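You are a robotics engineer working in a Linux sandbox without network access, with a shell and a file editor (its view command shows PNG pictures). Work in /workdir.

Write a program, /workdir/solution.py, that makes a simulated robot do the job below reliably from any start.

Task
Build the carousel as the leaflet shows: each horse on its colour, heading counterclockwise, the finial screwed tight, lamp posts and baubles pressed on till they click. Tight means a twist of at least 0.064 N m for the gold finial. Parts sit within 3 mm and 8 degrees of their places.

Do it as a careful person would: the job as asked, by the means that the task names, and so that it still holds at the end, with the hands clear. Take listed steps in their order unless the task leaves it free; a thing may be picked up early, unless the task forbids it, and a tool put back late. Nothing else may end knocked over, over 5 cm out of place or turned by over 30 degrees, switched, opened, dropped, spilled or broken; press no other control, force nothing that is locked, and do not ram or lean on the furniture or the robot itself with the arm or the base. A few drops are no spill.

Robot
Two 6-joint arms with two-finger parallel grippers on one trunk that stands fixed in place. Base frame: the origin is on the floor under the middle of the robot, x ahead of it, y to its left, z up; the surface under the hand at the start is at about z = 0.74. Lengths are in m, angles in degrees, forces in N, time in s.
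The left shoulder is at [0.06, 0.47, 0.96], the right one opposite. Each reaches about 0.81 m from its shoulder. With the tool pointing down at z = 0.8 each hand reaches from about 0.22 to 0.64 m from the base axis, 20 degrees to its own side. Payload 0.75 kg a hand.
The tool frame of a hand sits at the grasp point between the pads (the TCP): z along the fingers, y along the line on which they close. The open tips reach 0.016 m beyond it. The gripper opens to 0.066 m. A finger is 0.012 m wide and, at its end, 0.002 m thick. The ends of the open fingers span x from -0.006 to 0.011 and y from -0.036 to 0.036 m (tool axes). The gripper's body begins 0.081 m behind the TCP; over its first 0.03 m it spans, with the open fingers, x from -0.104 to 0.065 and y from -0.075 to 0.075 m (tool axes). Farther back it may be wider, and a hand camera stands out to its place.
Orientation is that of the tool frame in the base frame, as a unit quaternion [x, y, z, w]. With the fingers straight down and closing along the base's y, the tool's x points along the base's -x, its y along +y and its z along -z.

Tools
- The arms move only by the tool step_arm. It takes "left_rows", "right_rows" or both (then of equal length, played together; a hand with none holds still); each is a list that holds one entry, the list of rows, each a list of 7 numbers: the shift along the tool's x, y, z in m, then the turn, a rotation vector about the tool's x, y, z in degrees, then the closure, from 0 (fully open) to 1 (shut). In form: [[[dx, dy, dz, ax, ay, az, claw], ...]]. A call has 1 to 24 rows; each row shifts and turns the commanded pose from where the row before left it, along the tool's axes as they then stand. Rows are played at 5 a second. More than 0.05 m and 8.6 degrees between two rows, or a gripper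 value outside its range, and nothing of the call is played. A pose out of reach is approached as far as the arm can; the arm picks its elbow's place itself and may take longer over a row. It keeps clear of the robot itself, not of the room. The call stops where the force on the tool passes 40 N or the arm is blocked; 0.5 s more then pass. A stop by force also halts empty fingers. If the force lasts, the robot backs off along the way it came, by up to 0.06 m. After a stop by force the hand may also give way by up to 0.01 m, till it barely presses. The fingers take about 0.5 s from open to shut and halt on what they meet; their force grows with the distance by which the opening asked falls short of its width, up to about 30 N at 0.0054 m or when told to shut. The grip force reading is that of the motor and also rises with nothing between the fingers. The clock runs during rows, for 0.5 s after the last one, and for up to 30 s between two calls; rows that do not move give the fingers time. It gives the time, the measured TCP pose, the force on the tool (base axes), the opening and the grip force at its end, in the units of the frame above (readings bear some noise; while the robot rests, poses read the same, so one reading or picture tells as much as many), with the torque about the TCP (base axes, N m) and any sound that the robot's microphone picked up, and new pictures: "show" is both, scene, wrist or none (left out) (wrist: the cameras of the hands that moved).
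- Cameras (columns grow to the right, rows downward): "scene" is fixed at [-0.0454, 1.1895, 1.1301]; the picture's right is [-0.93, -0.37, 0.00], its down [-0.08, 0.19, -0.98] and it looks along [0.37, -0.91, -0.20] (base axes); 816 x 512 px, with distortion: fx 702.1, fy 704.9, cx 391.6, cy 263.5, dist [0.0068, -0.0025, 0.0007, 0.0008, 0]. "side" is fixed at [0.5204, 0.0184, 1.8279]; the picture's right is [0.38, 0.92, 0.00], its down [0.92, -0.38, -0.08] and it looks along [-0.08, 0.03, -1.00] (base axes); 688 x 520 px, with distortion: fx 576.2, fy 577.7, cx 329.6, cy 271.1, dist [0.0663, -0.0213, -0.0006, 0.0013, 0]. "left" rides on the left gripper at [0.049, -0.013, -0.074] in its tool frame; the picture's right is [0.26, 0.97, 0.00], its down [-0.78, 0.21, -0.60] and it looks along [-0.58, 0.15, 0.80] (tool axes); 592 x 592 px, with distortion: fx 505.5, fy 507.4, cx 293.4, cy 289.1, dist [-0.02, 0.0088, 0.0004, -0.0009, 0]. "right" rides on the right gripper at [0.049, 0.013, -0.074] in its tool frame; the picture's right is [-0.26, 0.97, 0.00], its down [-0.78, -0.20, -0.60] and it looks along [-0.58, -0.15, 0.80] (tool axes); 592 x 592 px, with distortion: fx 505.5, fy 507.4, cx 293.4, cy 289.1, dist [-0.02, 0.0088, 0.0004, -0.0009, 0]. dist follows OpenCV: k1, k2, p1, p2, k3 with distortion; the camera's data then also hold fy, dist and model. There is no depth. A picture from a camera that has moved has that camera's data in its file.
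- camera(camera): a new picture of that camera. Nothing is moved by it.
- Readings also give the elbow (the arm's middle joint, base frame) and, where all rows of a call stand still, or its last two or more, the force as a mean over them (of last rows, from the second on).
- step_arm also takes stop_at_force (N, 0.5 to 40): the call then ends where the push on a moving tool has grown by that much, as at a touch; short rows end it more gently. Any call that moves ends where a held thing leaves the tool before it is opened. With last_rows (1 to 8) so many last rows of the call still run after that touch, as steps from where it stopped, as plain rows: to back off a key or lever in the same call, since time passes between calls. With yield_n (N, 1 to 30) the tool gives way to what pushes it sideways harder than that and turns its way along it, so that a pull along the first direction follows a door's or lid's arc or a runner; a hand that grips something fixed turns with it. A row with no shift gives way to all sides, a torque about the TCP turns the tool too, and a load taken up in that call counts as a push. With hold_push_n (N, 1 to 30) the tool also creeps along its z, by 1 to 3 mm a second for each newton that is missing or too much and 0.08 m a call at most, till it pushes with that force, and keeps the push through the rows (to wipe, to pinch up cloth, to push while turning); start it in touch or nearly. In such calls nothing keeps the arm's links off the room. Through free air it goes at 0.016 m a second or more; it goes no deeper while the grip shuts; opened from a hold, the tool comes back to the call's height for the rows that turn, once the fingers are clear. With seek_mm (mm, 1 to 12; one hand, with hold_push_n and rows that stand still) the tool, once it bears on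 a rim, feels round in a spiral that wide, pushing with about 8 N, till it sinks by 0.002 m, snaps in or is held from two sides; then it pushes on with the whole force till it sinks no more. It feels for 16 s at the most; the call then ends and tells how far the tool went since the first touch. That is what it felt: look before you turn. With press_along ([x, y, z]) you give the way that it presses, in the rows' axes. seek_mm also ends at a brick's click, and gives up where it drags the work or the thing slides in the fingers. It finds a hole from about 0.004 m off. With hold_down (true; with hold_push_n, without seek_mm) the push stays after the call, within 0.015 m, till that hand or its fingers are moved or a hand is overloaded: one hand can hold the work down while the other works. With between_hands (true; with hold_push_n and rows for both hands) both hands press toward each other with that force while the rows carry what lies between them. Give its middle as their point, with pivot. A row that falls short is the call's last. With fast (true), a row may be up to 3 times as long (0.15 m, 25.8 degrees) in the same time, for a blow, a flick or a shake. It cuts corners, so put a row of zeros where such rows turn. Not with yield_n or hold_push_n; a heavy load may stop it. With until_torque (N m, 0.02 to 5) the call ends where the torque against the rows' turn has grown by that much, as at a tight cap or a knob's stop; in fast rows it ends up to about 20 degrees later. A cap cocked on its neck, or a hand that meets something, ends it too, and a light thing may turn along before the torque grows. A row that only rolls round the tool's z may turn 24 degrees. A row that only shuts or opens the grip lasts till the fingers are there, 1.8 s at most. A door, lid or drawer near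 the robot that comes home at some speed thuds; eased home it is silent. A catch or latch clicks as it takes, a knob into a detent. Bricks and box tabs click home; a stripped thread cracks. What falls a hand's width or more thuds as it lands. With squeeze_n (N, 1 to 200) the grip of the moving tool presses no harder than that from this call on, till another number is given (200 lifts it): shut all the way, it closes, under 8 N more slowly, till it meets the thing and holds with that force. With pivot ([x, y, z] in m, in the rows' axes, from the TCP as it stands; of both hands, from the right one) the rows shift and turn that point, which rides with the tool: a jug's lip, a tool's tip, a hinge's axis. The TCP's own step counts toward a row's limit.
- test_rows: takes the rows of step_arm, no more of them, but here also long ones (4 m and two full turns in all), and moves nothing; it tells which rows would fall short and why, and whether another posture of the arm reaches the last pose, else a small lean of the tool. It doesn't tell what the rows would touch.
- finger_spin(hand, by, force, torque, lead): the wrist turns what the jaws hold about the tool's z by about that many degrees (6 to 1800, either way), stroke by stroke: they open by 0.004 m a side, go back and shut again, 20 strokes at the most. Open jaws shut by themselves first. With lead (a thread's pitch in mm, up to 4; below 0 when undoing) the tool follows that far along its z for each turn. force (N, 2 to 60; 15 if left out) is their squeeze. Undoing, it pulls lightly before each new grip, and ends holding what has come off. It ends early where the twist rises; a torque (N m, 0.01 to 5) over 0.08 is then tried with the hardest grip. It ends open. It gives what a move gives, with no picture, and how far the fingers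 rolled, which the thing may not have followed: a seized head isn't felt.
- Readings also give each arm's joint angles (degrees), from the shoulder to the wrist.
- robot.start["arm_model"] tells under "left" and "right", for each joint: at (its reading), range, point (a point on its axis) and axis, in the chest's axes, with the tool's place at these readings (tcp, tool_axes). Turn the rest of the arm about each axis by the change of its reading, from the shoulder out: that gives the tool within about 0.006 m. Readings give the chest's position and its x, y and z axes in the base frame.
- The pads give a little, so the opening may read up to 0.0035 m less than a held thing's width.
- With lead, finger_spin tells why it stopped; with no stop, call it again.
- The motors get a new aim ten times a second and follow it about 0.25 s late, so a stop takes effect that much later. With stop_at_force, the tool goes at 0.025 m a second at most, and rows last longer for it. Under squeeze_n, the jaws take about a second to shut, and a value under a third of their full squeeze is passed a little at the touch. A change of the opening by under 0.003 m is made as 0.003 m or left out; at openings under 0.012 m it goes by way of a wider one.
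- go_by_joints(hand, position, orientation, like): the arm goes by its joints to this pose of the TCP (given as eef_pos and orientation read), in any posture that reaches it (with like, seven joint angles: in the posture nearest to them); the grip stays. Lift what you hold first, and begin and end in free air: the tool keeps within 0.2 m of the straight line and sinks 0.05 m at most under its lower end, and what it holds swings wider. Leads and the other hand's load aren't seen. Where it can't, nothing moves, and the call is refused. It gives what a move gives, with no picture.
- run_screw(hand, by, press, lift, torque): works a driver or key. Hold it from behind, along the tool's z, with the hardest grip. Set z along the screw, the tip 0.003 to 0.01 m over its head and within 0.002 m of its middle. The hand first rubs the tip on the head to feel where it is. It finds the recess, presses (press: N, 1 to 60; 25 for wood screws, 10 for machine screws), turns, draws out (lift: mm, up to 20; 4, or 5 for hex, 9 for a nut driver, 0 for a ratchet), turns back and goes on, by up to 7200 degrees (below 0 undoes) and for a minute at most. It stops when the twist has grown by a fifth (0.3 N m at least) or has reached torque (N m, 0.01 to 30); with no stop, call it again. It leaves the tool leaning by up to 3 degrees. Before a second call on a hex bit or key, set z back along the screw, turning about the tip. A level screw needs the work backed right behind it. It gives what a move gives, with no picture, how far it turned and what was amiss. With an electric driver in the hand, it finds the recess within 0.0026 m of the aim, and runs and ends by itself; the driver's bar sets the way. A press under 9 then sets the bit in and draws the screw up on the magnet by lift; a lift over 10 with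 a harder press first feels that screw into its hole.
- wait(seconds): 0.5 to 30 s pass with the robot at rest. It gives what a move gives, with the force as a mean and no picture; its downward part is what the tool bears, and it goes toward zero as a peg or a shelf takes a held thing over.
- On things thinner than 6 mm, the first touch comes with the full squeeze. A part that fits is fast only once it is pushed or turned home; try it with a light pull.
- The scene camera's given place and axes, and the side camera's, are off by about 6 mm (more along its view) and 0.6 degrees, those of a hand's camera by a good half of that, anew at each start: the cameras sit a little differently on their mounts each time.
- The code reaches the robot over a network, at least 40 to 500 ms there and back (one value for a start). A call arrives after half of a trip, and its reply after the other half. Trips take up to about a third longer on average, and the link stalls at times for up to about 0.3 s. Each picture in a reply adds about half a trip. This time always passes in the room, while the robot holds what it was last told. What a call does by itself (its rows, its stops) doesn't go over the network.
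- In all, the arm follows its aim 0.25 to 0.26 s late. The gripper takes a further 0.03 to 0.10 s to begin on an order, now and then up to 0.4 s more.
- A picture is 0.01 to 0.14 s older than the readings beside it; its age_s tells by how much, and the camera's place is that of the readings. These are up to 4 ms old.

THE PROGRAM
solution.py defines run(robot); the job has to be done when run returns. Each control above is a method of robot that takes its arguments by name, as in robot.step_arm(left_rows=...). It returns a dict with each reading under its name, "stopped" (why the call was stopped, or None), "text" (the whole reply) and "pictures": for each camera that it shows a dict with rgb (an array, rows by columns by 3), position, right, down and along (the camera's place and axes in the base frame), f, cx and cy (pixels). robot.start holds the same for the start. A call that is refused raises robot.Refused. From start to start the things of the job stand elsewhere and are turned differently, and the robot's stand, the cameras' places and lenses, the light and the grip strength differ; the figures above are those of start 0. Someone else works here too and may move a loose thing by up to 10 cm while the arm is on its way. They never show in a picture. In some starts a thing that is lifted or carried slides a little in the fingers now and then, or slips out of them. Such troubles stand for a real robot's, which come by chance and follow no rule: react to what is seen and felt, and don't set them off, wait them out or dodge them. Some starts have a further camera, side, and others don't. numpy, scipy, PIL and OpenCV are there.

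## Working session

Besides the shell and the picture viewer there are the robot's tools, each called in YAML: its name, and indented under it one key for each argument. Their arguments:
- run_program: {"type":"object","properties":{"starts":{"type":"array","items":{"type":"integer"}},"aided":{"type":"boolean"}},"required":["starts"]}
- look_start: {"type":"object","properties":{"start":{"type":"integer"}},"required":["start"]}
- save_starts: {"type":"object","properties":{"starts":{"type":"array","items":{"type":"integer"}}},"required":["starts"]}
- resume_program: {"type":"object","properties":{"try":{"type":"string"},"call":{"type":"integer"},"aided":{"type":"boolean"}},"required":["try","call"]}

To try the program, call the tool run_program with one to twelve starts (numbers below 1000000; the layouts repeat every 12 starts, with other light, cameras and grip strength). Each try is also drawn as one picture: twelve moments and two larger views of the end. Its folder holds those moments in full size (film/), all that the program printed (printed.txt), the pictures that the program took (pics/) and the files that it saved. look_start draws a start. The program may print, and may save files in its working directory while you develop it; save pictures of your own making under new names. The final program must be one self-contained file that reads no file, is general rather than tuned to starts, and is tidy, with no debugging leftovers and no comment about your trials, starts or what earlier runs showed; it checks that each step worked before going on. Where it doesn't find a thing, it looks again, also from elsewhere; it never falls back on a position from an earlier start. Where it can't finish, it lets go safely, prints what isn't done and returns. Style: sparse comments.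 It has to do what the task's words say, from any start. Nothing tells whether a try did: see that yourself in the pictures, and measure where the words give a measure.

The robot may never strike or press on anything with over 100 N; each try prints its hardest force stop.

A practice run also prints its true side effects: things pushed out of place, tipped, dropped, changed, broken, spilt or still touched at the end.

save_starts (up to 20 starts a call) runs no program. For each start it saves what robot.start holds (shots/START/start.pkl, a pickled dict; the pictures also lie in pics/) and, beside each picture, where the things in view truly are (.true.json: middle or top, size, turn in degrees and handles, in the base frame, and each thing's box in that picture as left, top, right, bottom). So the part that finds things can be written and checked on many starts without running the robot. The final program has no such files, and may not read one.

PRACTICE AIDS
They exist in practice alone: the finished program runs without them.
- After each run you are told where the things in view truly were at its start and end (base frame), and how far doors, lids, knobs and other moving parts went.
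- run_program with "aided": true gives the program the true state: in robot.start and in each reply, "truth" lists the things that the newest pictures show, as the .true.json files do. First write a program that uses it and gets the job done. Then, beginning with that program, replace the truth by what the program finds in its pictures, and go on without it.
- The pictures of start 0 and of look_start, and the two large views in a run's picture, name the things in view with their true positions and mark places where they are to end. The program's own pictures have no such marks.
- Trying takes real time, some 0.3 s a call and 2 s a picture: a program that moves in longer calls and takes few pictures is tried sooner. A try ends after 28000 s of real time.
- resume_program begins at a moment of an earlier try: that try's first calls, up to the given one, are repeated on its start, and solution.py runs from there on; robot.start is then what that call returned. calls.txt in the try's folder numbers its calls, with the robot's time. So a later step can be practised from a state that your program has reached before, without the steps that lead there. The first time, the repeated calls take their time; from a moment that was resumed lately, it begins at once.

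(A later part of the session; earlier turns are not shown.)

run_program:
  starts: [242,243,244,245,246,247,248,249,250,251,252,253]

```text
start 242: the program ran to its end; ended at 2006 s after 1016 calls; force stops 0; side effects: none; picture: runs/046_start242/film.png
truly, at the start (base frame, m): pink horse middle [0.345, -0.15, 0.784], turned 109.0 degrees; teal horse middle [0.322, -0.049, 0.784], turned -11.0 degrees; purple horse middle [0.358, 0.06, 0.784], turned 22.0 degrees; white horse middle [0.38, 0.003, 0.784], turned -103.0 degrees; lower column middle [0.37, -0.184, 0.757], turned 96.0 degrees; upper column middle [0.53, -0.195, 0.797], turned -90.0 degrees; striped canopy middle [0.51, 0.28, 0.775], turned -90.0 degrees; lamp post middle [0.644, 0.205, 0.759], turned -1.0 degrees; lamp post middle [0.62, -0.033, 0.759], turned -63.0 degrees; lamp post middle [0.558, -0.124, 0.759], turned 64.0 degrees; lamp post middle [0.655, -0.138, 0.753], turned -15.0 degrees; gold finial middle [0.389, 0.24, 0.752], turned -166.0 degrees; purple bauble middle [0.6, 0.386, 0.76], turned -147.0 degrees; purple bauble middle [0.627, 0.343, 0.763], turned -90.0 degrees; purple bauble middle [0.649, 0.311, 0.76], turned -89.0 degrees; purple bauble middle [0.627, 0.239, 0.763], turned -90.0 degrees
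truly, at the end (base frame, m): pink horse middle [0.477, 0.096, 0.824], turned -90.0 degrees; teal horse middle [0.53, 0.052, 0.824], turned 0.0 degrees; purple horse middle [0.573, 0.104, 0.824], turned 90.0 degrees; white horse middle [0.521, 0.148, 0.824], turned 180.0 degrees; lower column middle [0.525, 0.1, 0.805], turned -90.0 degrees; upper column middle [0.525, 0.1, 0.872], turned 1.0 degrees; striped canopy middle [0.525, 0.1, 0.893], turned 92.0 degrees; lamp post middle [0.478, 0.147, 0.813], turned -16.0 degrees; lamp post middle [0.572, 0.053, 0.813], turned -79.0 degrees; lamp post middle [0.572, 0.147, 0.813], turned 146.0 degrees; lamp post middle [0.478, 0.053, 0.813], turned 79.0 degrees; gold finial middle [0.524, 0.1, 0.933], turned -20.0 degrees; purple bauble middle [0.526, 0.046, 0.902], turned 179.0 degrees; purple bauble middle [0.579, 0.101, 0.902], turned -83.0 degrees; purple bauble middle [0.523, 0.154, 0.902], turned 86.0 degrees; purple bauble middle [0.471, 0.098, 0.902], turned -70.0 degrees
Trouble: the lamp post is not where it was.
The carousel is built.

start 243: the program ran to its end; ended at 2111 s after 1176 calls; force stops 0; side effects: none; picture: runs/046_start243/film.png
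truly, at the start (base frame, m): pink horse middle [0.465, -0.33, 0.789], turned -90.0 degrees; teal horse middle [0.367, -0.179, 0.784], turned -165.0 degrees; purple horse middle [0.357, -0.128, 0.784], turned -171.0 degrees; white horse middle [0.53, -0.33, 0.789], turned -90.0 degrees; lower column middle [0.448, -0.455, 0.765], turned 107.0 degrees; upper column middle [0.329, -0.313, 0.792], turned -138.0 degrees; striped canopy middle [0.468, 0.081, 0.775], turned 105.0 degrees; lamp post middle [0.664, -0.267, 0.747], turned -12.0 degrees; lamp post middle [0.636, -0.108, 0.759], turned 29.0 degrees; lamp post middle [0.642, -0.144, 0.757], turned 25.0 degrees; lamp post middle [0.653, -0.39, 0.755], turned -14.0 degrees; gold finial middle [0.536, 0.221, 0.764], turned -2.0 degrees; purple bauble middle [0.569, 0.195, 0.76], turned -167.0 degrees; purple bauble middle [0.627, 0.184, 0.76], turned -134.0 degrees; purple bauble middle [0.593, 0.114, 0.76], turned -75.0 degrees; purple bauble middle [0.59, -0.201, 0.76], turned -106.0 degrees
truly, at the end (base frame, m): pink horse middle [0.478, -0.104, 0.824], turned -90.0 degrees; teal horse middle [0.53, -0.148, 0.824], turned 0.0 degrees; purple horse middle [0.574, -0.095, 0.824], turned 90.0 degrees; white horse middle [0.521, -0.051, 0.824], turned 180.0 degrees; lower column middle [0.526, -0.099, 0.805], turned -1.0 degrees; upper column middle [0.526, -0.099, 0.872], turned -2.0 degrees; striped canopy middle [0.526, -0.099, 0.893], turned 90.0 degrees; lamp post middle [0.479, -0.053, 0.813], turned 163.0 degrees; lamp post middle [0.478, -0.147, 0.813], turned 136.0 degrees; lamp post middle [0.573, -0.053, 0.813], turned 179.0 degrees; lamp post middle [0.572, -0.147, 0.813], turned 155.0 degrees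; gold finial middle [0.526, -0.099, 0.933], turned 62.0 degrees; purple bauble middle [0.472, -0.099, 0.902], turned -47.0 degrees; purple bauble middle [0.526, -0.045, 0.902], turned 150.0 degrees; purple bauble middle [0.58, -0.098, 0.902], turned 0.0 degrees; purple bauble middle [0.526, -0.153, 0.902], turned -103.0 degrees
Trouble: the lamp post is not where it was.
The carousel is built.

start 244: the program ran to its end; ended at 2204 s after 1203 calls; force stops 0; side effects: none; picture: runs/046_start244/film.png
truly, at the start (base frame, m): pink horse middle [0.403, -0.268, 0.784], turned 68.0 degrees; teal horse middle [0.465, -0.145, 0.789], turned -90.0 degrees; purple horse middle [0.53, -0.145, 0.789], turned -90.0 degrees; white horse middle [0.53, -0.23, 0.789], turned -90.0 degrees; lower column middle [0.329, -0.373, 0.765], turned -146.0 degrees; upper column middle [0.341, -0.063, 0.792], turned 151.0 degrees; striped canopy middle [0.51, 0.18, 0.775], turned -90.0 degrees; lamp post middle [0.656, -0.185, 0.753], turned -60.0 degrees; lamp post middle [0.625, -0.068, 0.759], turned -22.0 degrees; lamp post middle [0.64, -0.222, 0.759], turned -74.0 degrees; lamp post middle [0.615, -0.302, 0.759], turned -3.0 degrees; gold finial middle [0.475, 0.308, 0.764], turned -32.0 degrees; purple bauble middle [0.611, 0.281, 0.76], turned 17.0 degrees; purple bauble middle [0.564, 0.297, 0.76], turned 66.0 degrees; purple bauble middle [0.682, 0.232, 0.748], turned 82.0 degrees; purple bauble middle [0.637, 0.094, 0.76], turned -37.0 degrees
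truly, at the end (base frame, m): pink horse middle [0.477, -0.005, 0.824], turned -90.0 degrees; teal horse middle [0.53, -0.048, 0.824], turned 0.0 degrees; purple horse middle [0.574, 0.004, 0.824], turned 90.0 degrees; white horse middle [0.521, 0.048, 0.824], turned 180.0 degrees; lower column middle [0.525, 0.0, 0.805], turned 89.0 degrees; upper column middle [0.525, 0.0, 0.872], turned 179.0 degrees; striped canopy middle [0.525, 0.0, 0.893], turned 0.0 degrees; lamp post middle [0.478, -0.047, 0.813], turned 48.0 degrees; lamp post middle [0.479, 0.047, 0.813], turned 177.0 degrees; lamp post middle [0.572, -0.047, 0.813], turned -133.0 degrees; lamp post middle [0.573, 0.047, 0.813], turned 69.0 degrees; gold finial middle [0.525, 0.0, 0.933], turned 16.0 degrees; purple bauble middle [0.579, 0.0, 0.902], turned 105.0 degrees; purple bauble middle [0.471, 0.0, 0.902], turned 124.0 degrees; purple bauble middle [0.525, 0.054, 0.902], turned -171.0 degrees; purple bauble middle [0.525, -0.054, 0.902], turned 146.0 degrees
Trouble: the lamp post slipped out of the hand.
The carousel is built.

start 245: the program ran to its end; ended at 2159 s after 1302 calls; force stops 0; side effects: none; picture: runs/046_start245/film.png
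truly, at the start (base frame, m): pink horse middle [0.465, -0.23, 0.789], turned -90.0 degrees; teal horse middle [0.357, 0.0, 0.784], turned 0.0 degrees; purple horse middle [0.402, -0.081, 0.784], turned -87.0 degrees; white horse middle [0.53, -0.23, 0.789], turned -90.0 degrees; lower column middle [0.414, -0.408, 0.765], turned 160.0 degrees; upper column middle [0.342, -0.184, 0.757], turned 81.0 degrees; striped canopy middle [0.422, 0.226, 0.775], turned 16.0 degrees; lamp post middle [0.566, -0.174, 0.759], turned 9.0 degrees; lamp post middle [0.662, -0.084, 0.747], turned 0.0 degrees; lamp post middle [0.667, -0.178, 0.747], turned -28.0 degrees; lamp post middle [0.59, -0.267, 0.759], turned -14.0 degrees; gold finial middle [0.511, 0.344, 0.749], turned -162.0 degrees; purple bauble middle [0.601, 0.297, 0.76], turned 120.0 degrees; purple bauble middle [0.626, 0.233, 0.76], turned -10.0 degrees; purple bauble middle [0.631, 0.013, 0.76], turned -102.0 degrees; purple bauble middle [0.671, 0.133, 0.748], turned 112.0 degrees
truly, at the end (base frame, m): pink horse middle [0.478, -0.004, 0.824], turned -91.0 degrees; teal horse middle [0.53, -0.048, 0.824], turned -1.0 degrees; purple horse middle [0.574, 0.005, 0.824], turned 90.0 degrees; white horse middle [0.521, 0.048, 0.824], turned 179.0 degrees; lower column middle [0.526, 0.001, 0.805], turned 90.0 degrees; upper column middle [0.526, 0.001, 0.872], turned -91.0 degrees; striped canopy middle [0.526, 0.001, 0.893], turned 90.0 degrees; lamp post middle [0.479, 0.048, 0.813], turned -167.0 degrees; lamp post middle [0.479, -0.046, 0.813], turned 45.0 degrees; lamp post middle [0.573, 0.047, 0.813], turned -167.0 degrees; lamp post middle [0.573, -0.047, 0.813], turned -132.0 degrees; gold finial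 middle [0.526, 0.001, 0.933], turned -7.0 degrees; purple bauble middle [0.526, 0.055, 0.902], turned 68.0 degrees; purple bauble middle [0.472, 0.001, 0.902], turned 67.0 degrees; purple bauble middle [0.58, 0.001, 0.902], turned 74.0 degrees; purple bauble middle [0.527, -0.053, 0.902], turned 176.0 degrees
Trouble: the bauble slipped out of the hand.
Trouble: the right hand falls short.
The carousel is built.

start 246: the program ran to its end; ended at 1749 s after 1124 calls; force stops 0; side effects: none; picture: runs/046_start246/film.png
truly, at the start (base frame, m): pink horse middle [0.357, -0.256, 0.784], turned -129.0 degrees; teal horse middle [0.353, -0.022, 0.784], turned 3.0 degrees; purple horse middle [0.405, -0.149, 0.784], turned -46.0 degrees; white horse middle [0.343, -0.086, 0.784], turned -165.0 degrees; lower column middle [0.451, -0.403, 0.765], turned 129.0 degrees; upper column middle [0.53, -0.295, 0.797], turned -90.0 degrees; striped canopy middle [0.396, 0.218, 0.772], turned -94.0 degrees; lamp post middle [0.644, 0.066, 0.759], turned -47.0 degrees; lamp post middle [0.592, -0.216, 0.759], turned -76.0 degrees; lamp post middle [0.559, -0.217, 0.759], turned -43.0 degrees; lamp post middle [0.635, -0.3, 0.759], turned -29.0 degrees; gold finial middle [0.509, 0.359, 0.752], turned -173.0 degrees; purple bauble middle [0.627, 0.295, 0.763], turned -90.0 degrees; purple bauble middle [0.591, 0.278, 0.76], turned -4.0 degrees; purple bauble middle [0.662, 0.105, 0.748], turned 35.0 degrees; purple bauble middle [0.623, -0.149, 0.76], turned 114.0 degrees
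truly, at the end (base frame, m): pink horse middle [0.477, -0.005, 0.824], turned -90.0 degrees; teal horse middle [0.521, -0.048, 0.824], turned -179.0 degrees; purple horse middle [0.573, 0.004, 0.824], turned 90.0 degrees; white horse middle [0.521, 0.048, 0.824], turned 180.0 degrees; lower column middle [0.526, 0.0, 0.805], turned 180.0 degrees; upper column middle [0.526, 0.0, 0.872], turned -2.0 degrees; striped canopy middle [0.526, 0.001, 0.893], turned -1.0 degrees; lamp post middle [0.573, 0.047, 0.813], turned 159.0 degrees; lamp post middle [0.479, 0.047, 0.813], turned -180.0 degrees; lamp post middle [0.572, -0.047, 0.813], turned -140.0 degrees; lamp post middle [0.478, -0.047, 0.813], turned 155.0 degrees; gold finial middle [0.526, 0.0, 0.933], turned -10.0 degrees; purple bauble middle [0.527, 0.055, 0.902], turned -170.0 degrees; purple bauble middle [0.58, 0.0, 0.902], turned 94.0 degrees; purple bauble middle [0.472, 0.002, 0.902], turned 60.0 degrees; purple bauble middle [0.525, -0.053, 0.902], turned 152.0 degrees
Trouble: the teal horse is not where it was.
The carousel is built.

start 247: the program ran to its end; ended at 986 s after 675 calls; force stops 0; side effects: none; picture: runs/046_start247/film.png
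truly, at the start (base frame, m): pink horse middle [0.411, -0.026, 0.784], turned 45.0 degrees; teal horse middle [0.412, 0.04, 0.784], turned 43.0 degrees; purple horse middle [0.406, -0.172, 0.784], turned -7.0 degrees; white horse middle [0.403, -0.133, 0.784], turned -170.0 degrees; lower column middle [0.47, -0.279, 0.765], turned 88.0 degrees; upper column middle [0.53, -0.195, 0.797], turned -90.0 degrees; striped canopy middle [0.447, 0.307, 0.775], turned 107.0 degrees; lamp post middle [0.601, -0.048, 0.759], turned -144.0 degrees; lamp post middle [0.565, -0.089, 0.759], turned -65.0 degrees; lamp post middle [0.622, -0.085, 0.759], turned -26.0 degrees; lamp post middle [0.634, -0.186, 0.759], turned 68.0 degrees; gold finial middle [0.552, 0.473, 0.749], turned 177.0 degrees; purple bauble middle [0.598, 0.362, 0.76], turned -37.0 degrees; purple bauble middle [0.583, 0.398, 0.76], turned -165.0 degrees; purple bauble middle [0.637, -0.044, 0.76], turned 77.0 degrees; purple bauble middle [0.571, 0.288, 0.76], turned -107.0 degrees
truly, at the end (base frame, m): pink horse middle [0.411, -0.026, 0.784], turned 45.0 degrees; teal horse middle [0.402, 0.033, 0.784], turned 68.0 degrees; purple horse middle [0.406, -0.172, 0.784], turned -7.0 degrees; white horse middle [0.403, -0.133, 0.784], turned -170.0 degrees; lower column middle [0.47, -0.279, 0.765], turned 88.0 degrees; upper column middle [0.53, -0.195, 0.797], turned -90.0 degrees; striped canopy middle [0.447, 0.307, 0.775], turned 107.0 degrees; lamp post middle [0.475, 0.055, 0.813], turned 4.0 degrees; lamp post middle [0.501, 0.136, 0.813], turned 111.0 degrees; lamp post middle [0.552, 0.057, 0.813], turned -40.0 degrees; lamp post middle [0.422, 0.085, 0.813], turned -107.0 degrees; gold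 finial middle [0.552, 0.473, 0.749], turned 177.0 degrees; purple bauble middle [0.598, 0.362, 0.76], turned -37.0 degrees; purple bauble middle [0.583, 0.398, 0.76], turned -165.0 degrees; purple bauble middle [0.318, -0.064, 0.748], turned -105.0 degrees; purple bauble middle [0.571, 0.288, 0.76], turned -107.0 degrees
Trouble: the right hand falls short.
Trouble: the lamp post does not click.
Trouble: the lamp post does not click.
Trouble: the lamp post does not click.
Trouble: the lamp post does not click.
Trouble: the lamp post does not click.
Trouble: the lamp post does not click.
Trouble: the lamp post does not click.
Trouble: the lamp post does not click.
Trouble: the lamp post does not click.
Trouble: the lamp post does not click.
Trouble: the lamp post does not sit well.
Trouble: the lamp post does not click.
Giving up: the lamp post does not click. Not done: lamp post, purple horse, white horse, teal horse, pink horse, lower column, upper column, canopy, finial, bauble, bauble, bauble, bauble.

start 248: the program ran to its end; ended at 2228 s after 1259 calls; force stops 0; side effects: none; picture: runs/046_start248/film.png
truly, at the start (base frame, m): pink horse middle [0.333, -0.226, 0.784], turned 164.0 degrees; teal horse middle [0.346, -0.063, 0.784], turned -31.0 degrees; purple horse middle [0.292, -0.125, 0.784], turned 37.0 degrees; white horse middle [0.53, -0.23, 0.789], turned -90.0 degrees; lower column middle [0.401, -0.328, 0.765], turned 119.0 degrees; upper column middle [0.53, -0.295, 0.797], turned -90.0 degrees; striped canopy middle [0.51, 0.18, 0.775], turned -90.0 degrees; lamp post middle [0.557, -0.162, 0.759], turned 9.0 degrees; lamp post middle [0.663, -0.085, 0.753], turned 29.0 degrees; lamp post middle [0.635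, -0.199, 0.759], turned 4.0 degrees; lamp post middle [0.573, -0.277, 0.759], turned 59.0 degrees; gold finial middle [0.51, 0.295, 0.769], turned -90.0 degrees; purple bauble middle [0.593, 0.289, 0.76], turned 138.0 degrees; purple bauble middle [0.659, 0.24, 0.751], turned 18.0 degrees; purple bauble middle [0.662, 0.075, 0.748], turned 81.0 degrees; purple bauble middle [0.575, -0.11, 0.76], turned 162.0 degrees
truly, at the end (base frame, m): pink horse middle [0.477, -0.004, 0.824], turned -91.0 degrees; teal horse middle [0.529, -0.048, 0.824], turned 0.0 degrees; purple horse middle [0.574, 0.004, 0.824], turned 90.0 degrees; white horse middle [0.521, 0.048, 0.824], turned 180.0 degrees; lower column middle [0.525, 0.0, 0.805], turned -1.0 degrees; upper column middle [0.526, 0.0, 0.872], turned -1.0 degrees; striped canopy middle [0.525, 0.0, 0.893], turned -180.0 degrees; lamp post middle [0.572, 0.047, 0.813], turned 114.0 degrees; lamp post middle [0.478, -0.047, 0.813], turned -91.0 degrees; lamp post middle [0.478, 0.047, 0.813], turned -166.0 degrees; lamp post middle [0.572, -0.047, 0.813], turned -142.0 degrees; gold finial middle [0.526, 0.0, 0.933], turned -180.0 degrees; purple bauble middle [0.579, 0.0, 0.902], turned 88.0 degrees; purple bauble middle [0.525, 0.054, 0.902], turned 96.0 degrees; purple bauble middle [0.471, 0.0, 0.902], turned 33.0 degrees; purple bauble middle [0.525, -0.054, 0.902], turned 152.0 degrees
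Trouble: the teal horse is not where it was.
Trouble: the teal horse slipped out of the hand.
Trouble: the left arm was stopped.
The carousel is built.

start 249: the program ran to its end; ended at 1902 s after 1195 calls; force stops 0; side effects: none; picture: runs/046_start249/film.png
truly, at the start (base frame, m): pink horse middle [0.386, -0.015, 0.784], turned 70.0 degrees; teal horse middle [0.465, -0.145, 0.789], turned -90.0 degrees; purple horse middle [0.342, -0.16, 0.784], turned 114.0 degrees; white horse middle [0.53, -0.23, 0.789], turned -90.0 degrees; lower column middle [0.431, -0.381, 0.757], turned -5.0 degrees; upper column middle [0.53, -0.295, 0.797], turned -90.0 degrees; striped canopy middle [0.406, 0.203, 0.773], turned 93.0 degrees; lamp post middle [0.577, 0.113, 0.759], turned 35.0 degrees; lamp post middle [0.555, -0.183, 0.759], turned 83.0 degrees; lamp post middle [0.651, -0.153, 0.755], turned 6.0 degrees; lamp post middle [0.558, -0.255, 0.759], turned -55.0 degrees; gold finial middle [0.41, 0.088, 0.749], turned 105.0 degrees; purple bauble middle [0.584, 0.232, 0.76], turned -172.0 degrees; purple bauble middle [0.634, 0.276, 0.76], turned -100.0 degrees; purple bauble middle [0.642, 0.027, 0.76], turned -60.0 degrees; purple bauble middle [0.585, -0.125, 0.76], turned 156.0 degrees
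truly, at the end (base frame, m): pink horse middle [0.478, -0.005, 0.824], turned -90.0 degrees; teal horse middle [0.53, -0.048, 0.824], turned 0.0 degrees; purple horse middle [0.573, 0.004, 0.824], turned 90.0 degrees; white horse middle [0.521, 0.048, 0.824], turned 180.0 degrees; lower column middle [0.525, 0.0, 0.805], turned -91.0 degrees; upper column middle [0.525, 0.0, 0.872], turned -3.0 degrees; striped canopy middle [0.526, 0.0, 0.893], turned 178.0 degrees; lamp post middle [0.572, -0.047, 0.813], turned -2.0 degrees; lamp post middle [0.479, 0.047, 0.813], turned 66.0 degrees; lamp post middle [0.573, 0.047, 0.813], turned -131.0 degrees; lamp post middle [0.478, -0.047, 0.813], turned 120.0 degrees; gold finial middle [0.525, 0.0, 0.933], turned -50.0 degrees; purple bauble middle [0.58, -0.002, 0.902], turned 100.0 degrees; purple bauble middle [0.524, -0.054, 0.902], turned 169.0 degrees; purple bauble middle [0.528, 0.054, 0.902], turned 116.0 degrees; purple bauble middle [0.472, 0.002, 0.902], turned 179.0 degrees
Trouble: the lamp post slipped out of the hand.
Trouble: the lamp post slipped out of the hand.
Trouble: the canopy slipped out of the hand.
The carousel is built.

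start 250: the program ran to its end; ended at 2190 s after 1256 calls; force stops 0; side effects: none; picture: runs/046_start250/film.png
truly, at the start (base frame, m): pink horse middle [0.465, -0.33, 0.789], turned -90.0 degrees; teal horse middle [0.353, -0.358, 0.784], turned -132.0 degrees; purple horse middle [0.53, -0.245, 0.789], turned -90.0 degrees; white horse middle [0.409, -0.142, 0.784], turned -89.0 degrees; lower column middle [0.335, -0.426, 0.765], turned 145.0 degrees; upper column middle [0.33, -0.144, 0.792], turned -158.0 degrees; striped canopy middle [0.51, 0.08, 0.775], turned -90.0 degrees; lamp post middle [0.645, -0.139, 0.759], turned -38.0 degrees; lamp post middle [0.635, -0.051, 0.759], turned 67.0 degrees; lamp post middle [0.597, -0.205, 0.759], turned -11.0 degrees; lamp post middle [0.625, -0.373, 0.759], turned -20.0 degrees; gold finial middle [0.462, 0.202, 0.764], turned 78.0 degrees; purple bauble middle [0.598, 0.19, 0.76], turned -122.0 degrees; purple bauble middle [0.612, 0.152, 0.76], turned -23.0 degrees; purple bauble middle [0.677, 0.144, 0.748], turned -25.0 degrees; purple bauble middle [0.674, -0.213, 0.748], turned 178.0 degrees
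truly, at the end (base frame, m): pink horse middle [0.477, -0.104, 0.824], turned -90.0 degrees; teal horse middle [0.53, -0.147, 0.824], turned 0.0 degrees; purple horse middle [0.574, -0.095, 0.824], turned 90.0 degrees; white horse middle [0.521, -0.051, 0.824], turned 180.0 degrees; lower column middle [0.525, -0.1, 0.805], turned -1.0 degrees; upper column middle [0.526, -0.1, 0.872], turned -3.0 degrees; striped canopy middle [0.526, -0.099, 0.893], turned -2.0 degrees; lamp post middle [0.573, -0.053, 0.813], turned -167.0 degrees; lamp post middle [0.478, -0.146, 0.813], turned -36.0 degrees; lamp post middle [0.479, -0.052, 0.813], turned -95.0 degrees; lamp post middle [0.572, -0.147, 0.813], turned -99.0 degrees; gold finial middle [0.526, -0.1, 0.933], turned 44.0 degrees; purple bauble middle [0.527, -0.045, 0.902], turned 101.0 degrees; purple bauble middle [0.524, -0.153, 0.902], turned 34.0 degrees; purple bauble middle [0.472, -0.098, 0.902], turned -6.0 degrees; purple bauble middle [0.58, -0.101, 0.902], turned 129.0 degrees
Trouble: the canopy slipped out of the hand.
The carousel is built.

start 251: the program ran to its end; ended at 1878 s after 1108 calls; force stops 0; side effects: none; picture: runs/046_start251/film.png
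truly, at the start (base frame, m): pink horse middle [0.465, -0.33, 0.789], turned -90.0 degrees; teal horse middle [0.405, -0.218, 0.784], turned -37.0 degrees; purple horse middle [0.365, -0.373, 0.784], turned -63.0 degrees; white horse middle [0.53, -0.33, 0.789], turned -90.0 degrees; lower column middle [0.472, -0.478, 0.765], turned -68.0 degrees; upper column middle [0.338, -0.098, 0.757], turned -109.0 degrees; striped canopy middle [0.51, 0.08, 0.775], turned -90.0 degrees; lamp post middle [0.571, -0.21, 0.759], turned -52.0 degrees; lamp post middle [0.569, -0.243, 0.759], turned 79.0 degrees; lamp post middle [0.612, -0.221, 0.759], turned 12.0 degrees; lamp post middle [0.608, -0.394, 0.759], turned -60.0 degrees; gold finial middle [0.547, 0.258, 0.757], turned 91.0 degrees; purple bauble middle [0.606, 0.209, 0.76], turned -130.0 degrees; purple bauble middle [0.612, 0.151, 0.76], turned -35.0 degrees; purple bauble middle [0.639, -0.063, 0.76], turned -92.0 degrees; purple bauble middle [0.641, -0.14, 0.76], turned 56.0 degrees
truly, at the end (base frame, m): pink horse middle [0.48, -0.104, 0.824], turned -89.0 degrees; teal horse middle [0.532, -0.147, 0.824], turned 0.0 degrees; purple horse middle [0.575, -0.095, 0.824], turned 90.0 degrees; white horse middle [0.522, -0.051, 0.824], turned 180.0 degrees; lower column middle [0.527, -0.099, 0.805], turned 92.0 degrees; upper column middle [0.528, -0.099, 0.872], turned 93.0 degrees; striped canopy middle [0.527, -0.099, 0.893], turned 180.0 degrees; lamp post middle [0.574, -0.052, 0.813], turned -167.0 degrees; lamp post middle [0.575, -0.146, 0.813], turned 142.0 degrees; lamp post middle [0.481, -0.146, 0.813], turned 137.0 degrees; lamp post middle [0.48, -0.052, 0.813], turned 157.0 degrees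; gold finial middle [0.527, -0.099, 0.933], turned -22.0 degrees; purple bauble middle [0.581, -0.099, 0.902], turned -123.0 degrees; purple bauble middle [0.473, -0.099, 0.902], turned 140.0 degrees; purple bauble middle [0.527, -0.153, 0.902], turned 176.0 degrees; purple bauble middle [0.528, -0.045, 0.902], turned 153.0 degrees
Trouble: the left camera cannot be brought there.
The carousel is built.

start 252: the program ran to its end; ended at 2746 s after 1489 calls; force stops 0; side effects: none; picture: runs/046_start252/film.png
truly, at the start (base frame, m): pink horse middle [0.371, -0.019, 0.784], turned 127.0 degrees; teal horse middle [0.383, 0.048, 0.784], turned -172.0 degrees; purple horse middle [0.53, -0.045, 0.789], turned -90.0 degrees; white horse middle [0.31, -0.138, 0.784], turned 173.0 degrees; lower column middle [0.474, -0.33, 0.765], turned -93.0 degrees; upper column middle [0.53, -0.195, 0.797], turned -90.0 degrees; striped canopy middle [0.39, 0.314, 0.772], turned -11.0 degrees; lamp post middle [0.653, -0.068, 0.753], turned -6.0 degrees; lamp post middle [0.578, -0.094, 0.759], turned -20.0 degrees; lamp post middle [0.605, 0.199, 0.759], turned -74.0 degrees; lamp post middle [0.578, -0.155, 0.759], turned 57.0 degrees; gold finial middle [0.404, 0.19, 0.752], turned 78.0 degrees; purple bauble middle [0.572, 0.396, 0.76], turned 142.0 degrees; purple bauble middle [0.627, 0.343, 0.763], turned -90.0 degrees; purple bauble middle [0.629, 0.073, 0.76], turned -143.0 degrees; purple bauble middle [0.666, 0.113, 0.748], turned -91.0 degrees
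truly, at the end (base frame, m): pink horse middle [0.478, 0.095, 0.824], turned -90.0 degrees; teal horse middle [0.53, 0.052, 0.824], turned 0.0 degrees; purple horse middle [0.573, 0.104, 0.824], turned 90.0 degrees; white horse middle [0.521, 0.148, 0.824], turned 179.0 degrees; lower column middle [0.525, 0.099, 0.805], turned 89.0 degrees; upper column middle [0.525, 0.099, 0.872], turned -3.0 degrees; striped canopy middle [0.526, 0.099, 0.893], turned 90.0 degrees; lamp post middle [0.478, 0.052, 0.813], turned -60.0 degrees; lamp post middle [0.479, 0.146, 0.813], turned 41.0 degrees; lamp post middle [0.572, 0.052, 0.813], turned 88.0 degrees; lamp post middle [0.573, 0.146, 0.813], turned 92.0 degrees; gold finial middle [0.525, 0.099, 0.933], turned -51.0 degrees; purple bauble middle [0.525, 0.045, 0.902], turned -178.0 degrees; purple bauble middle [0.472, 0.099, 0.902], turned 115.0 degrees; purple bauble middle [0.526, 0.153, 0.902], turned 48.0 degrees; purple bauble middle [0.58, 0.099, 0.902], turned 130.0 degrees
Trouble: the teal horse is not where it was.
Trouble: the lamp post slipped out of the hand.
Trouble: the pink horse is not where it was.
Trouble: the purple horse does not sit well.
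Trouble: the teal horse slipped out of the hand.
Trouble: the teal horse is not where it was.
The carousel is built.

start 253: the program ran to its end; ended at 2215 s after 1280 calls; force stops 0; side effects: none; picture: runs/046_start253/film.png
truly, at the start (base frame, m): pink horse middle [0.318, -0.239, 0.784], turned -108.0 degrees; teal horse middle [0.355, -0.107, 0.784], turned 8.0 degrees; purple horse middle [0.53, -0.245, 0.789], turned -90.0 degrees; white horse middle [0.325, -0.159, 0.784], turned -109.0 degrees; lower column middle [0.462, -0.452, 0.765], turned -54.0 degrees; upper column middle [0.355, -0.412, 0.757], turned -67.0 degrees; striped canopy middle [0.427, 0.092, 0.775], turned 3.0 degrees; lamp post middle [0.629, -0.318, 0.759], turned -18.0 degrees; lamp post middle [0.676, -0.306, 0.747], turned 38.0 degrees; lamp post middle [0.642, -0.192, 0.759], turned 58.0 degrees; lamp post middle [0.606, -0.402, 0.759], turned -65.0 degrees; gold finial middle [0.498, 0.212, 0.764], turned -125.0 degrees; purple bauble middle [0.565, 0.167, 0.76], turned 21.0 degrees; purple bauble middle [0.629, 0.172, 0.76], turned 72.0 degrees; purple bauble middle [0.638, -0.081, 0.76], turned -20.0 degrees; purple bauble middle [0.602, 0.09, 0.76], turned -58.0 degrees
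truly, at the end (base frame, m): pink horse middle [0.477, -0.104, 0.824], turned -90.0 degrees; teal horse middle [0.53, -0.147, 0.824], turned 1.0 degrees; purple horse middle [0.574, -0.095, 0.824], turned 91.0 degrees; white horse middle [0.521, -0.051, 0.824], turned -180.0 degrees; lower column middle [0.526, -0.099, 0.805], turned 1.0 degrees; upper column middle [0.526, -0.099, 0.872], turned 2.0 degrees; striped canopy middle [0.526, -0.099, 0.893], turned 1.0 degrees; lamp post middle [0.573, -0.052, 0.813], turned 136.0 degrees; lamp post middle [0.479, -0.052, 0.813], turned -82.0 degrees; lamp post middle [0.479, -0.146, 0.813], turned -165.0 degrees; lamp post middle [0.573, -0.146, 0.813], turned 148.0 degrees; gold finial middle [0.526, -0.099, 0.933], turned 69.0 degrees; purple bauble middle [0.526, -0.153, 0.902], turned -120.0 degrees; purple bauble middle [0.525, -0.045, 0.902], turned 112.0 degrees; purple bauble middle [0.472, -0.099, 0.902], turned 131.0 degrees; purple bauble middle [0.58, -0.098, 0.902], turned -114.0 degrees
Trouble: the upper column is not where it was.
The carousel is built.
```

```bash
cd /workdir; ls runs/046_start247; ls runs/046_start247/pics | wc -l; head -5 runs/046_start247/calls.txt; cat runs/046_start247/printed.txt | head -3; ls runs/046_start247/pics | head -8; ls runs/046_start247/film; sed -n 150,300p runs/046_start247/calls.txt | cut -c1-150
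```

```text
calls.txt
film
film.png
pics
printed.txt
solution.py
220
1 1.9 s go_by_joints
2 4.2 s go_by_joints
3 5.0 s step_arm
4 9.6 s go_by_joints
5 10.4 s step_arm
Trouble: the right hand falls short.
Trouble: the lamp post does not click.
Trouble: the lamp post does not click.
000_left.json
000_left.png
000_right.json
000_right.png
000_scene.json
000_scene.png
000_side.json
000_side.png
00_0s.png
01_41s.png
02_65s.png
03_100s.png
04_177s.png
05_247s.png
06_306s.png
07_422s.png
08_583s.png
09_760s.png
10_843s.png
11_986s.png
150 269.4 s step_arm
151 270.7 s step_arm
152 272.4 s step_arm
153 274.5 s go_by_joints
154 276.7 s go_by_joints
155 277.8 s step_arm
156 278.6 s step_arm
157 279.9 s step_arm
158 282.0 s step_arm
159 284.3 s step_arm
160 286.1 s step_arm
161 287.2 s step_arm
162 288.0 s step_arm
163 289.7 s go_by_joints
164 290.9 s go_by_joints
165 293.1 s go_by_joints
166 294.1 s step_arm
167 295.3 s step_arm
168 297.3 s go_by_joints
169 298.1 s step_arm
170 299.2 s go_by_joints
171 301.2 s go_by_joints
172 301.9 s step_arm
173 304.3 s step_arm
174 306.4 s step_arm
175 308.6 s step_arm
176 310.8 s step_arm
177 311.7 s step_arm
178 314.0 s step_arm
179 314.8 s step_arm
180 315.7 s step_arm
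181 316.6 s step_arm
182 319.0 s go_by_joints
183 319.9 s step_arm
184 320.9 s step_arm
185 321.9 s step_arm
186 322.8 s step_arm
187 324.2 s step_arm
188 325.6 s step_arm
189 327.6 s step_arm
190 330.5 s go_by_joints
191 331.5 s go_by_joints
192 332.3 s step_arm
193 333.1 s step_arm
194 334.6 s step_arm
195 336.7 s step_arm
196 338.9 s step_arm
197 341.1 s step_arm
198 342.8 s step_arm
199 344.0 s step_arm
200 344.8 s step_arm
201 346.6 s go_by_joints
202 348.0 s go_by_joints
203 349.8 s go_by_joints
204 350.8 s step_arm
205 353.9 s go_by_joints
206 354.7 s step_arm
207 358.1 s go_by_joints
208 360.1 s go_by_joints
209 361.1 s go_by_joints
210 361.8 s step_arm
211 364.2 s step_arm
212 366.4 s step_arm
213 368.6 s step_arm
214 370.7 s step_arm
215 371.7 s step_arm
216 372.5 s step_arm
217 373.4 s step_arm
218 374.3 s step_arm
219 375.4 s go_by_joints
220 378.6 s go_by_joints
221 380.0 s step_arm
222 381.0 s step_arm
223 381.9 s step_arm
224 382.9 s step_arm
225 384.3 s step_arm
226 385.7 s step_arm
227 387.5 s step_arm
228 389.9 s go_by_joints
229 390.9 s go_by_joints
230 391.6 s step_arm
231 393.1 s step_arm
232 395.3 s step_arm
233 397.5 s step_arm
234 399.3 s step_arm
235 400.6 s step_arm
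236 401.4 s step_arm
237 402.9 s go_by_joints
238 404.4 s go_by_joints
239 406.6 s step_arm
240 408.7 s step_arm
241 409.5 s step_arm
242 410.7 s step_arm
243 412.1 s step_arm
244 414.0 s go_by_joints
245 415.7 s go_by_joints
246 419.0 s go_by_joints
247 419.9 s go_by_joints
248 420.7 s step_arm
249 422.2 s go_by_joints
250 422.9 s step_arm
251 424.6 s step_arm
252 426.7 s step_arm
253 428.9 s step_arm
254 430.7 s step_arm
255 431.7 s step_arm
256 432.4 s step_arm
257 433.8 s go_by_joints
258 435.2 s go_by_joints
259 436.4 s go_by_joints
260 438.5 s go_by_joints
261 439.3 s step_arm
262 440.3 s step_arm
263 442.6 s go_by_joints
264 443.4 s step_arm
265 445.8 s go_by_joints
266 447.3 s go_by_joints
267 448.1 s step_arm
268 449.2 s step_arm
269 451.7 s go_by_joints
270 452.8 s go_by_joints
271 453.7 s step_arm
272 455.9 s go_by_joints
273 456.6 s step_arm
274 457.9 s go_by_joints
275 460.1 s go_by_joints
276 460.9 s step_arm
277 463.2 s step_arm
278 465.4 s step_arm
279 466.4 s step_arm
280 467.1 s step_arm
281 468.2 s step_arm
282 469.2 s step_arm
283 471.7 s go_by_joints
284 472.7 s step_arm
285 473.6 s step_arm
286 474.6 s step_arm
287 475.6 s step_arm
288 476.5 s step_arm
289 477.5 s step_arm
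290 478.3 s step_arm
291 479.5 s step_arm
292 480.8 s step_arm
293 483.0 s go_by_joints
294 483.8 s step_arm
295 486.1 s go_by_joints
296 487.7 s go_by_joints
297 488.5 s step_arm
298 489.8 s step_arm
299 492.2 s go_by_joints
300 493.6 s go_by_joints
```

View /workdir/runs/046_start247/film.png

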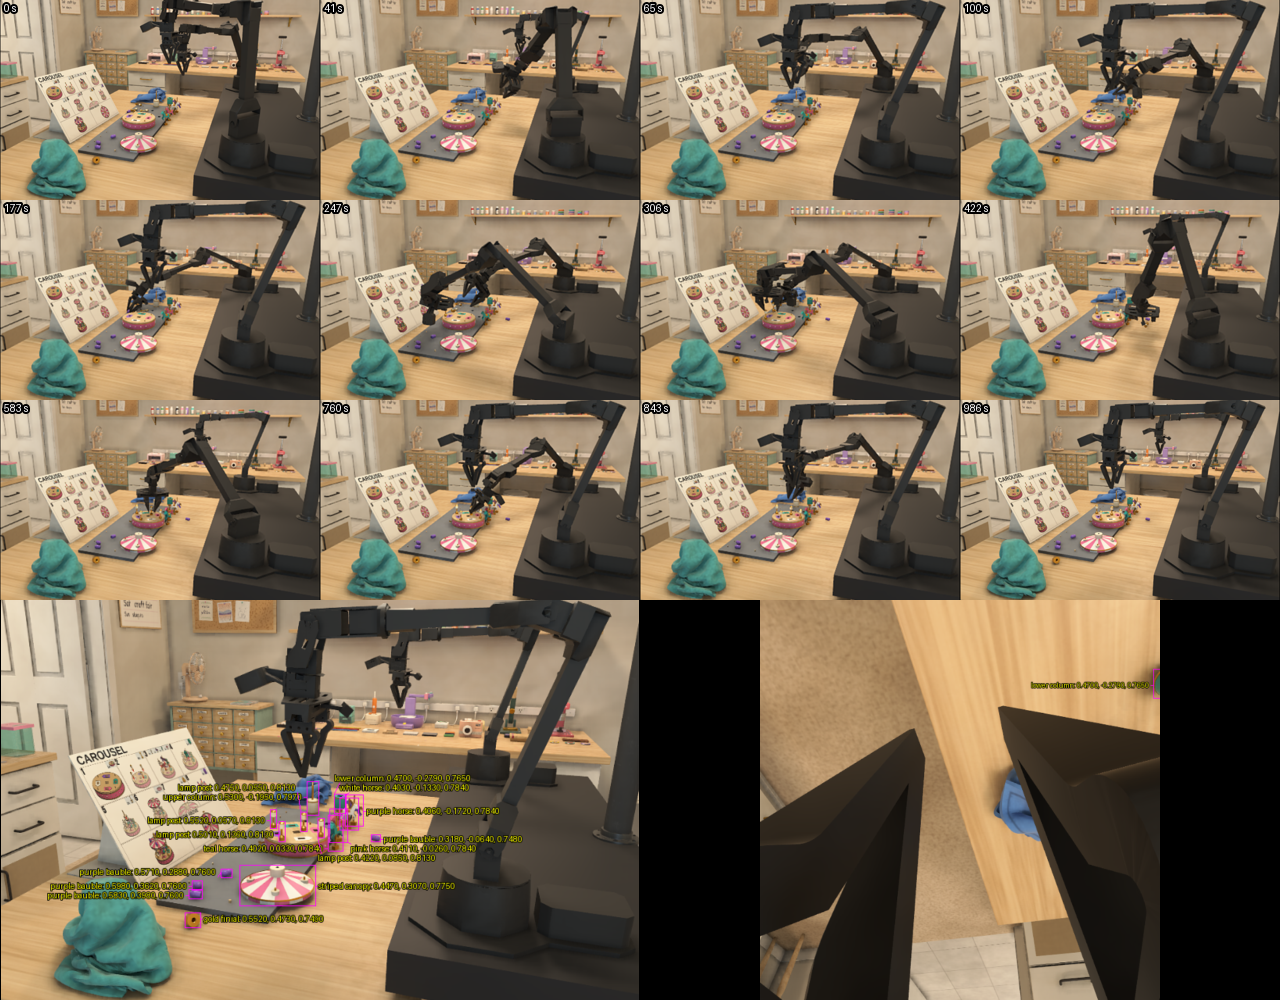

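```bash
cd /workdir && ls runs/046_start247/pics/*.png | xargs -n1 basename | tr '\n' ' '; cat > dev/sheet.py <<'E'
import sys,glob,os,cv2,numpy as np
def sheet(run,lo,hi,cols=5,size=296,out='/workdir/v/m.png'):
    fs=[f for f in glob.glob(f'/workdir/runs/{run}/pics/*.png') if lo<=int(os.path.basename(f).split('_')[0])<=hi]
    fs.sort(key=lambda f:int(os.path.basename(f).split('_')[0]))
    ims=[]
    for f in fs:
        im=cv2.resize(cv2.imread(f),(size,size),interpolation=cv2.INTER_AREA)
        cv2.putText(im,os.path.basename(f)[:-4],(4,16),0,0.55,(0,255,0),2); ims.append(im)
    while len(ims)%cols: ims.append(ims[0]*0)
    cv2.imwrite(out,np.vstack([np.hstack(ims[i:i+cols]) for i in range(0,len(ims),cols)]))
if __name__=='__main__':
    sheet(sys.argv[1],*map(int,sys.argv[2:]))
E
```

```text
(no output)
```

```bash
cd /workdir && python3 dev/sheet.py 046_start247 186 342 5 310
```

```text
(no output)
```

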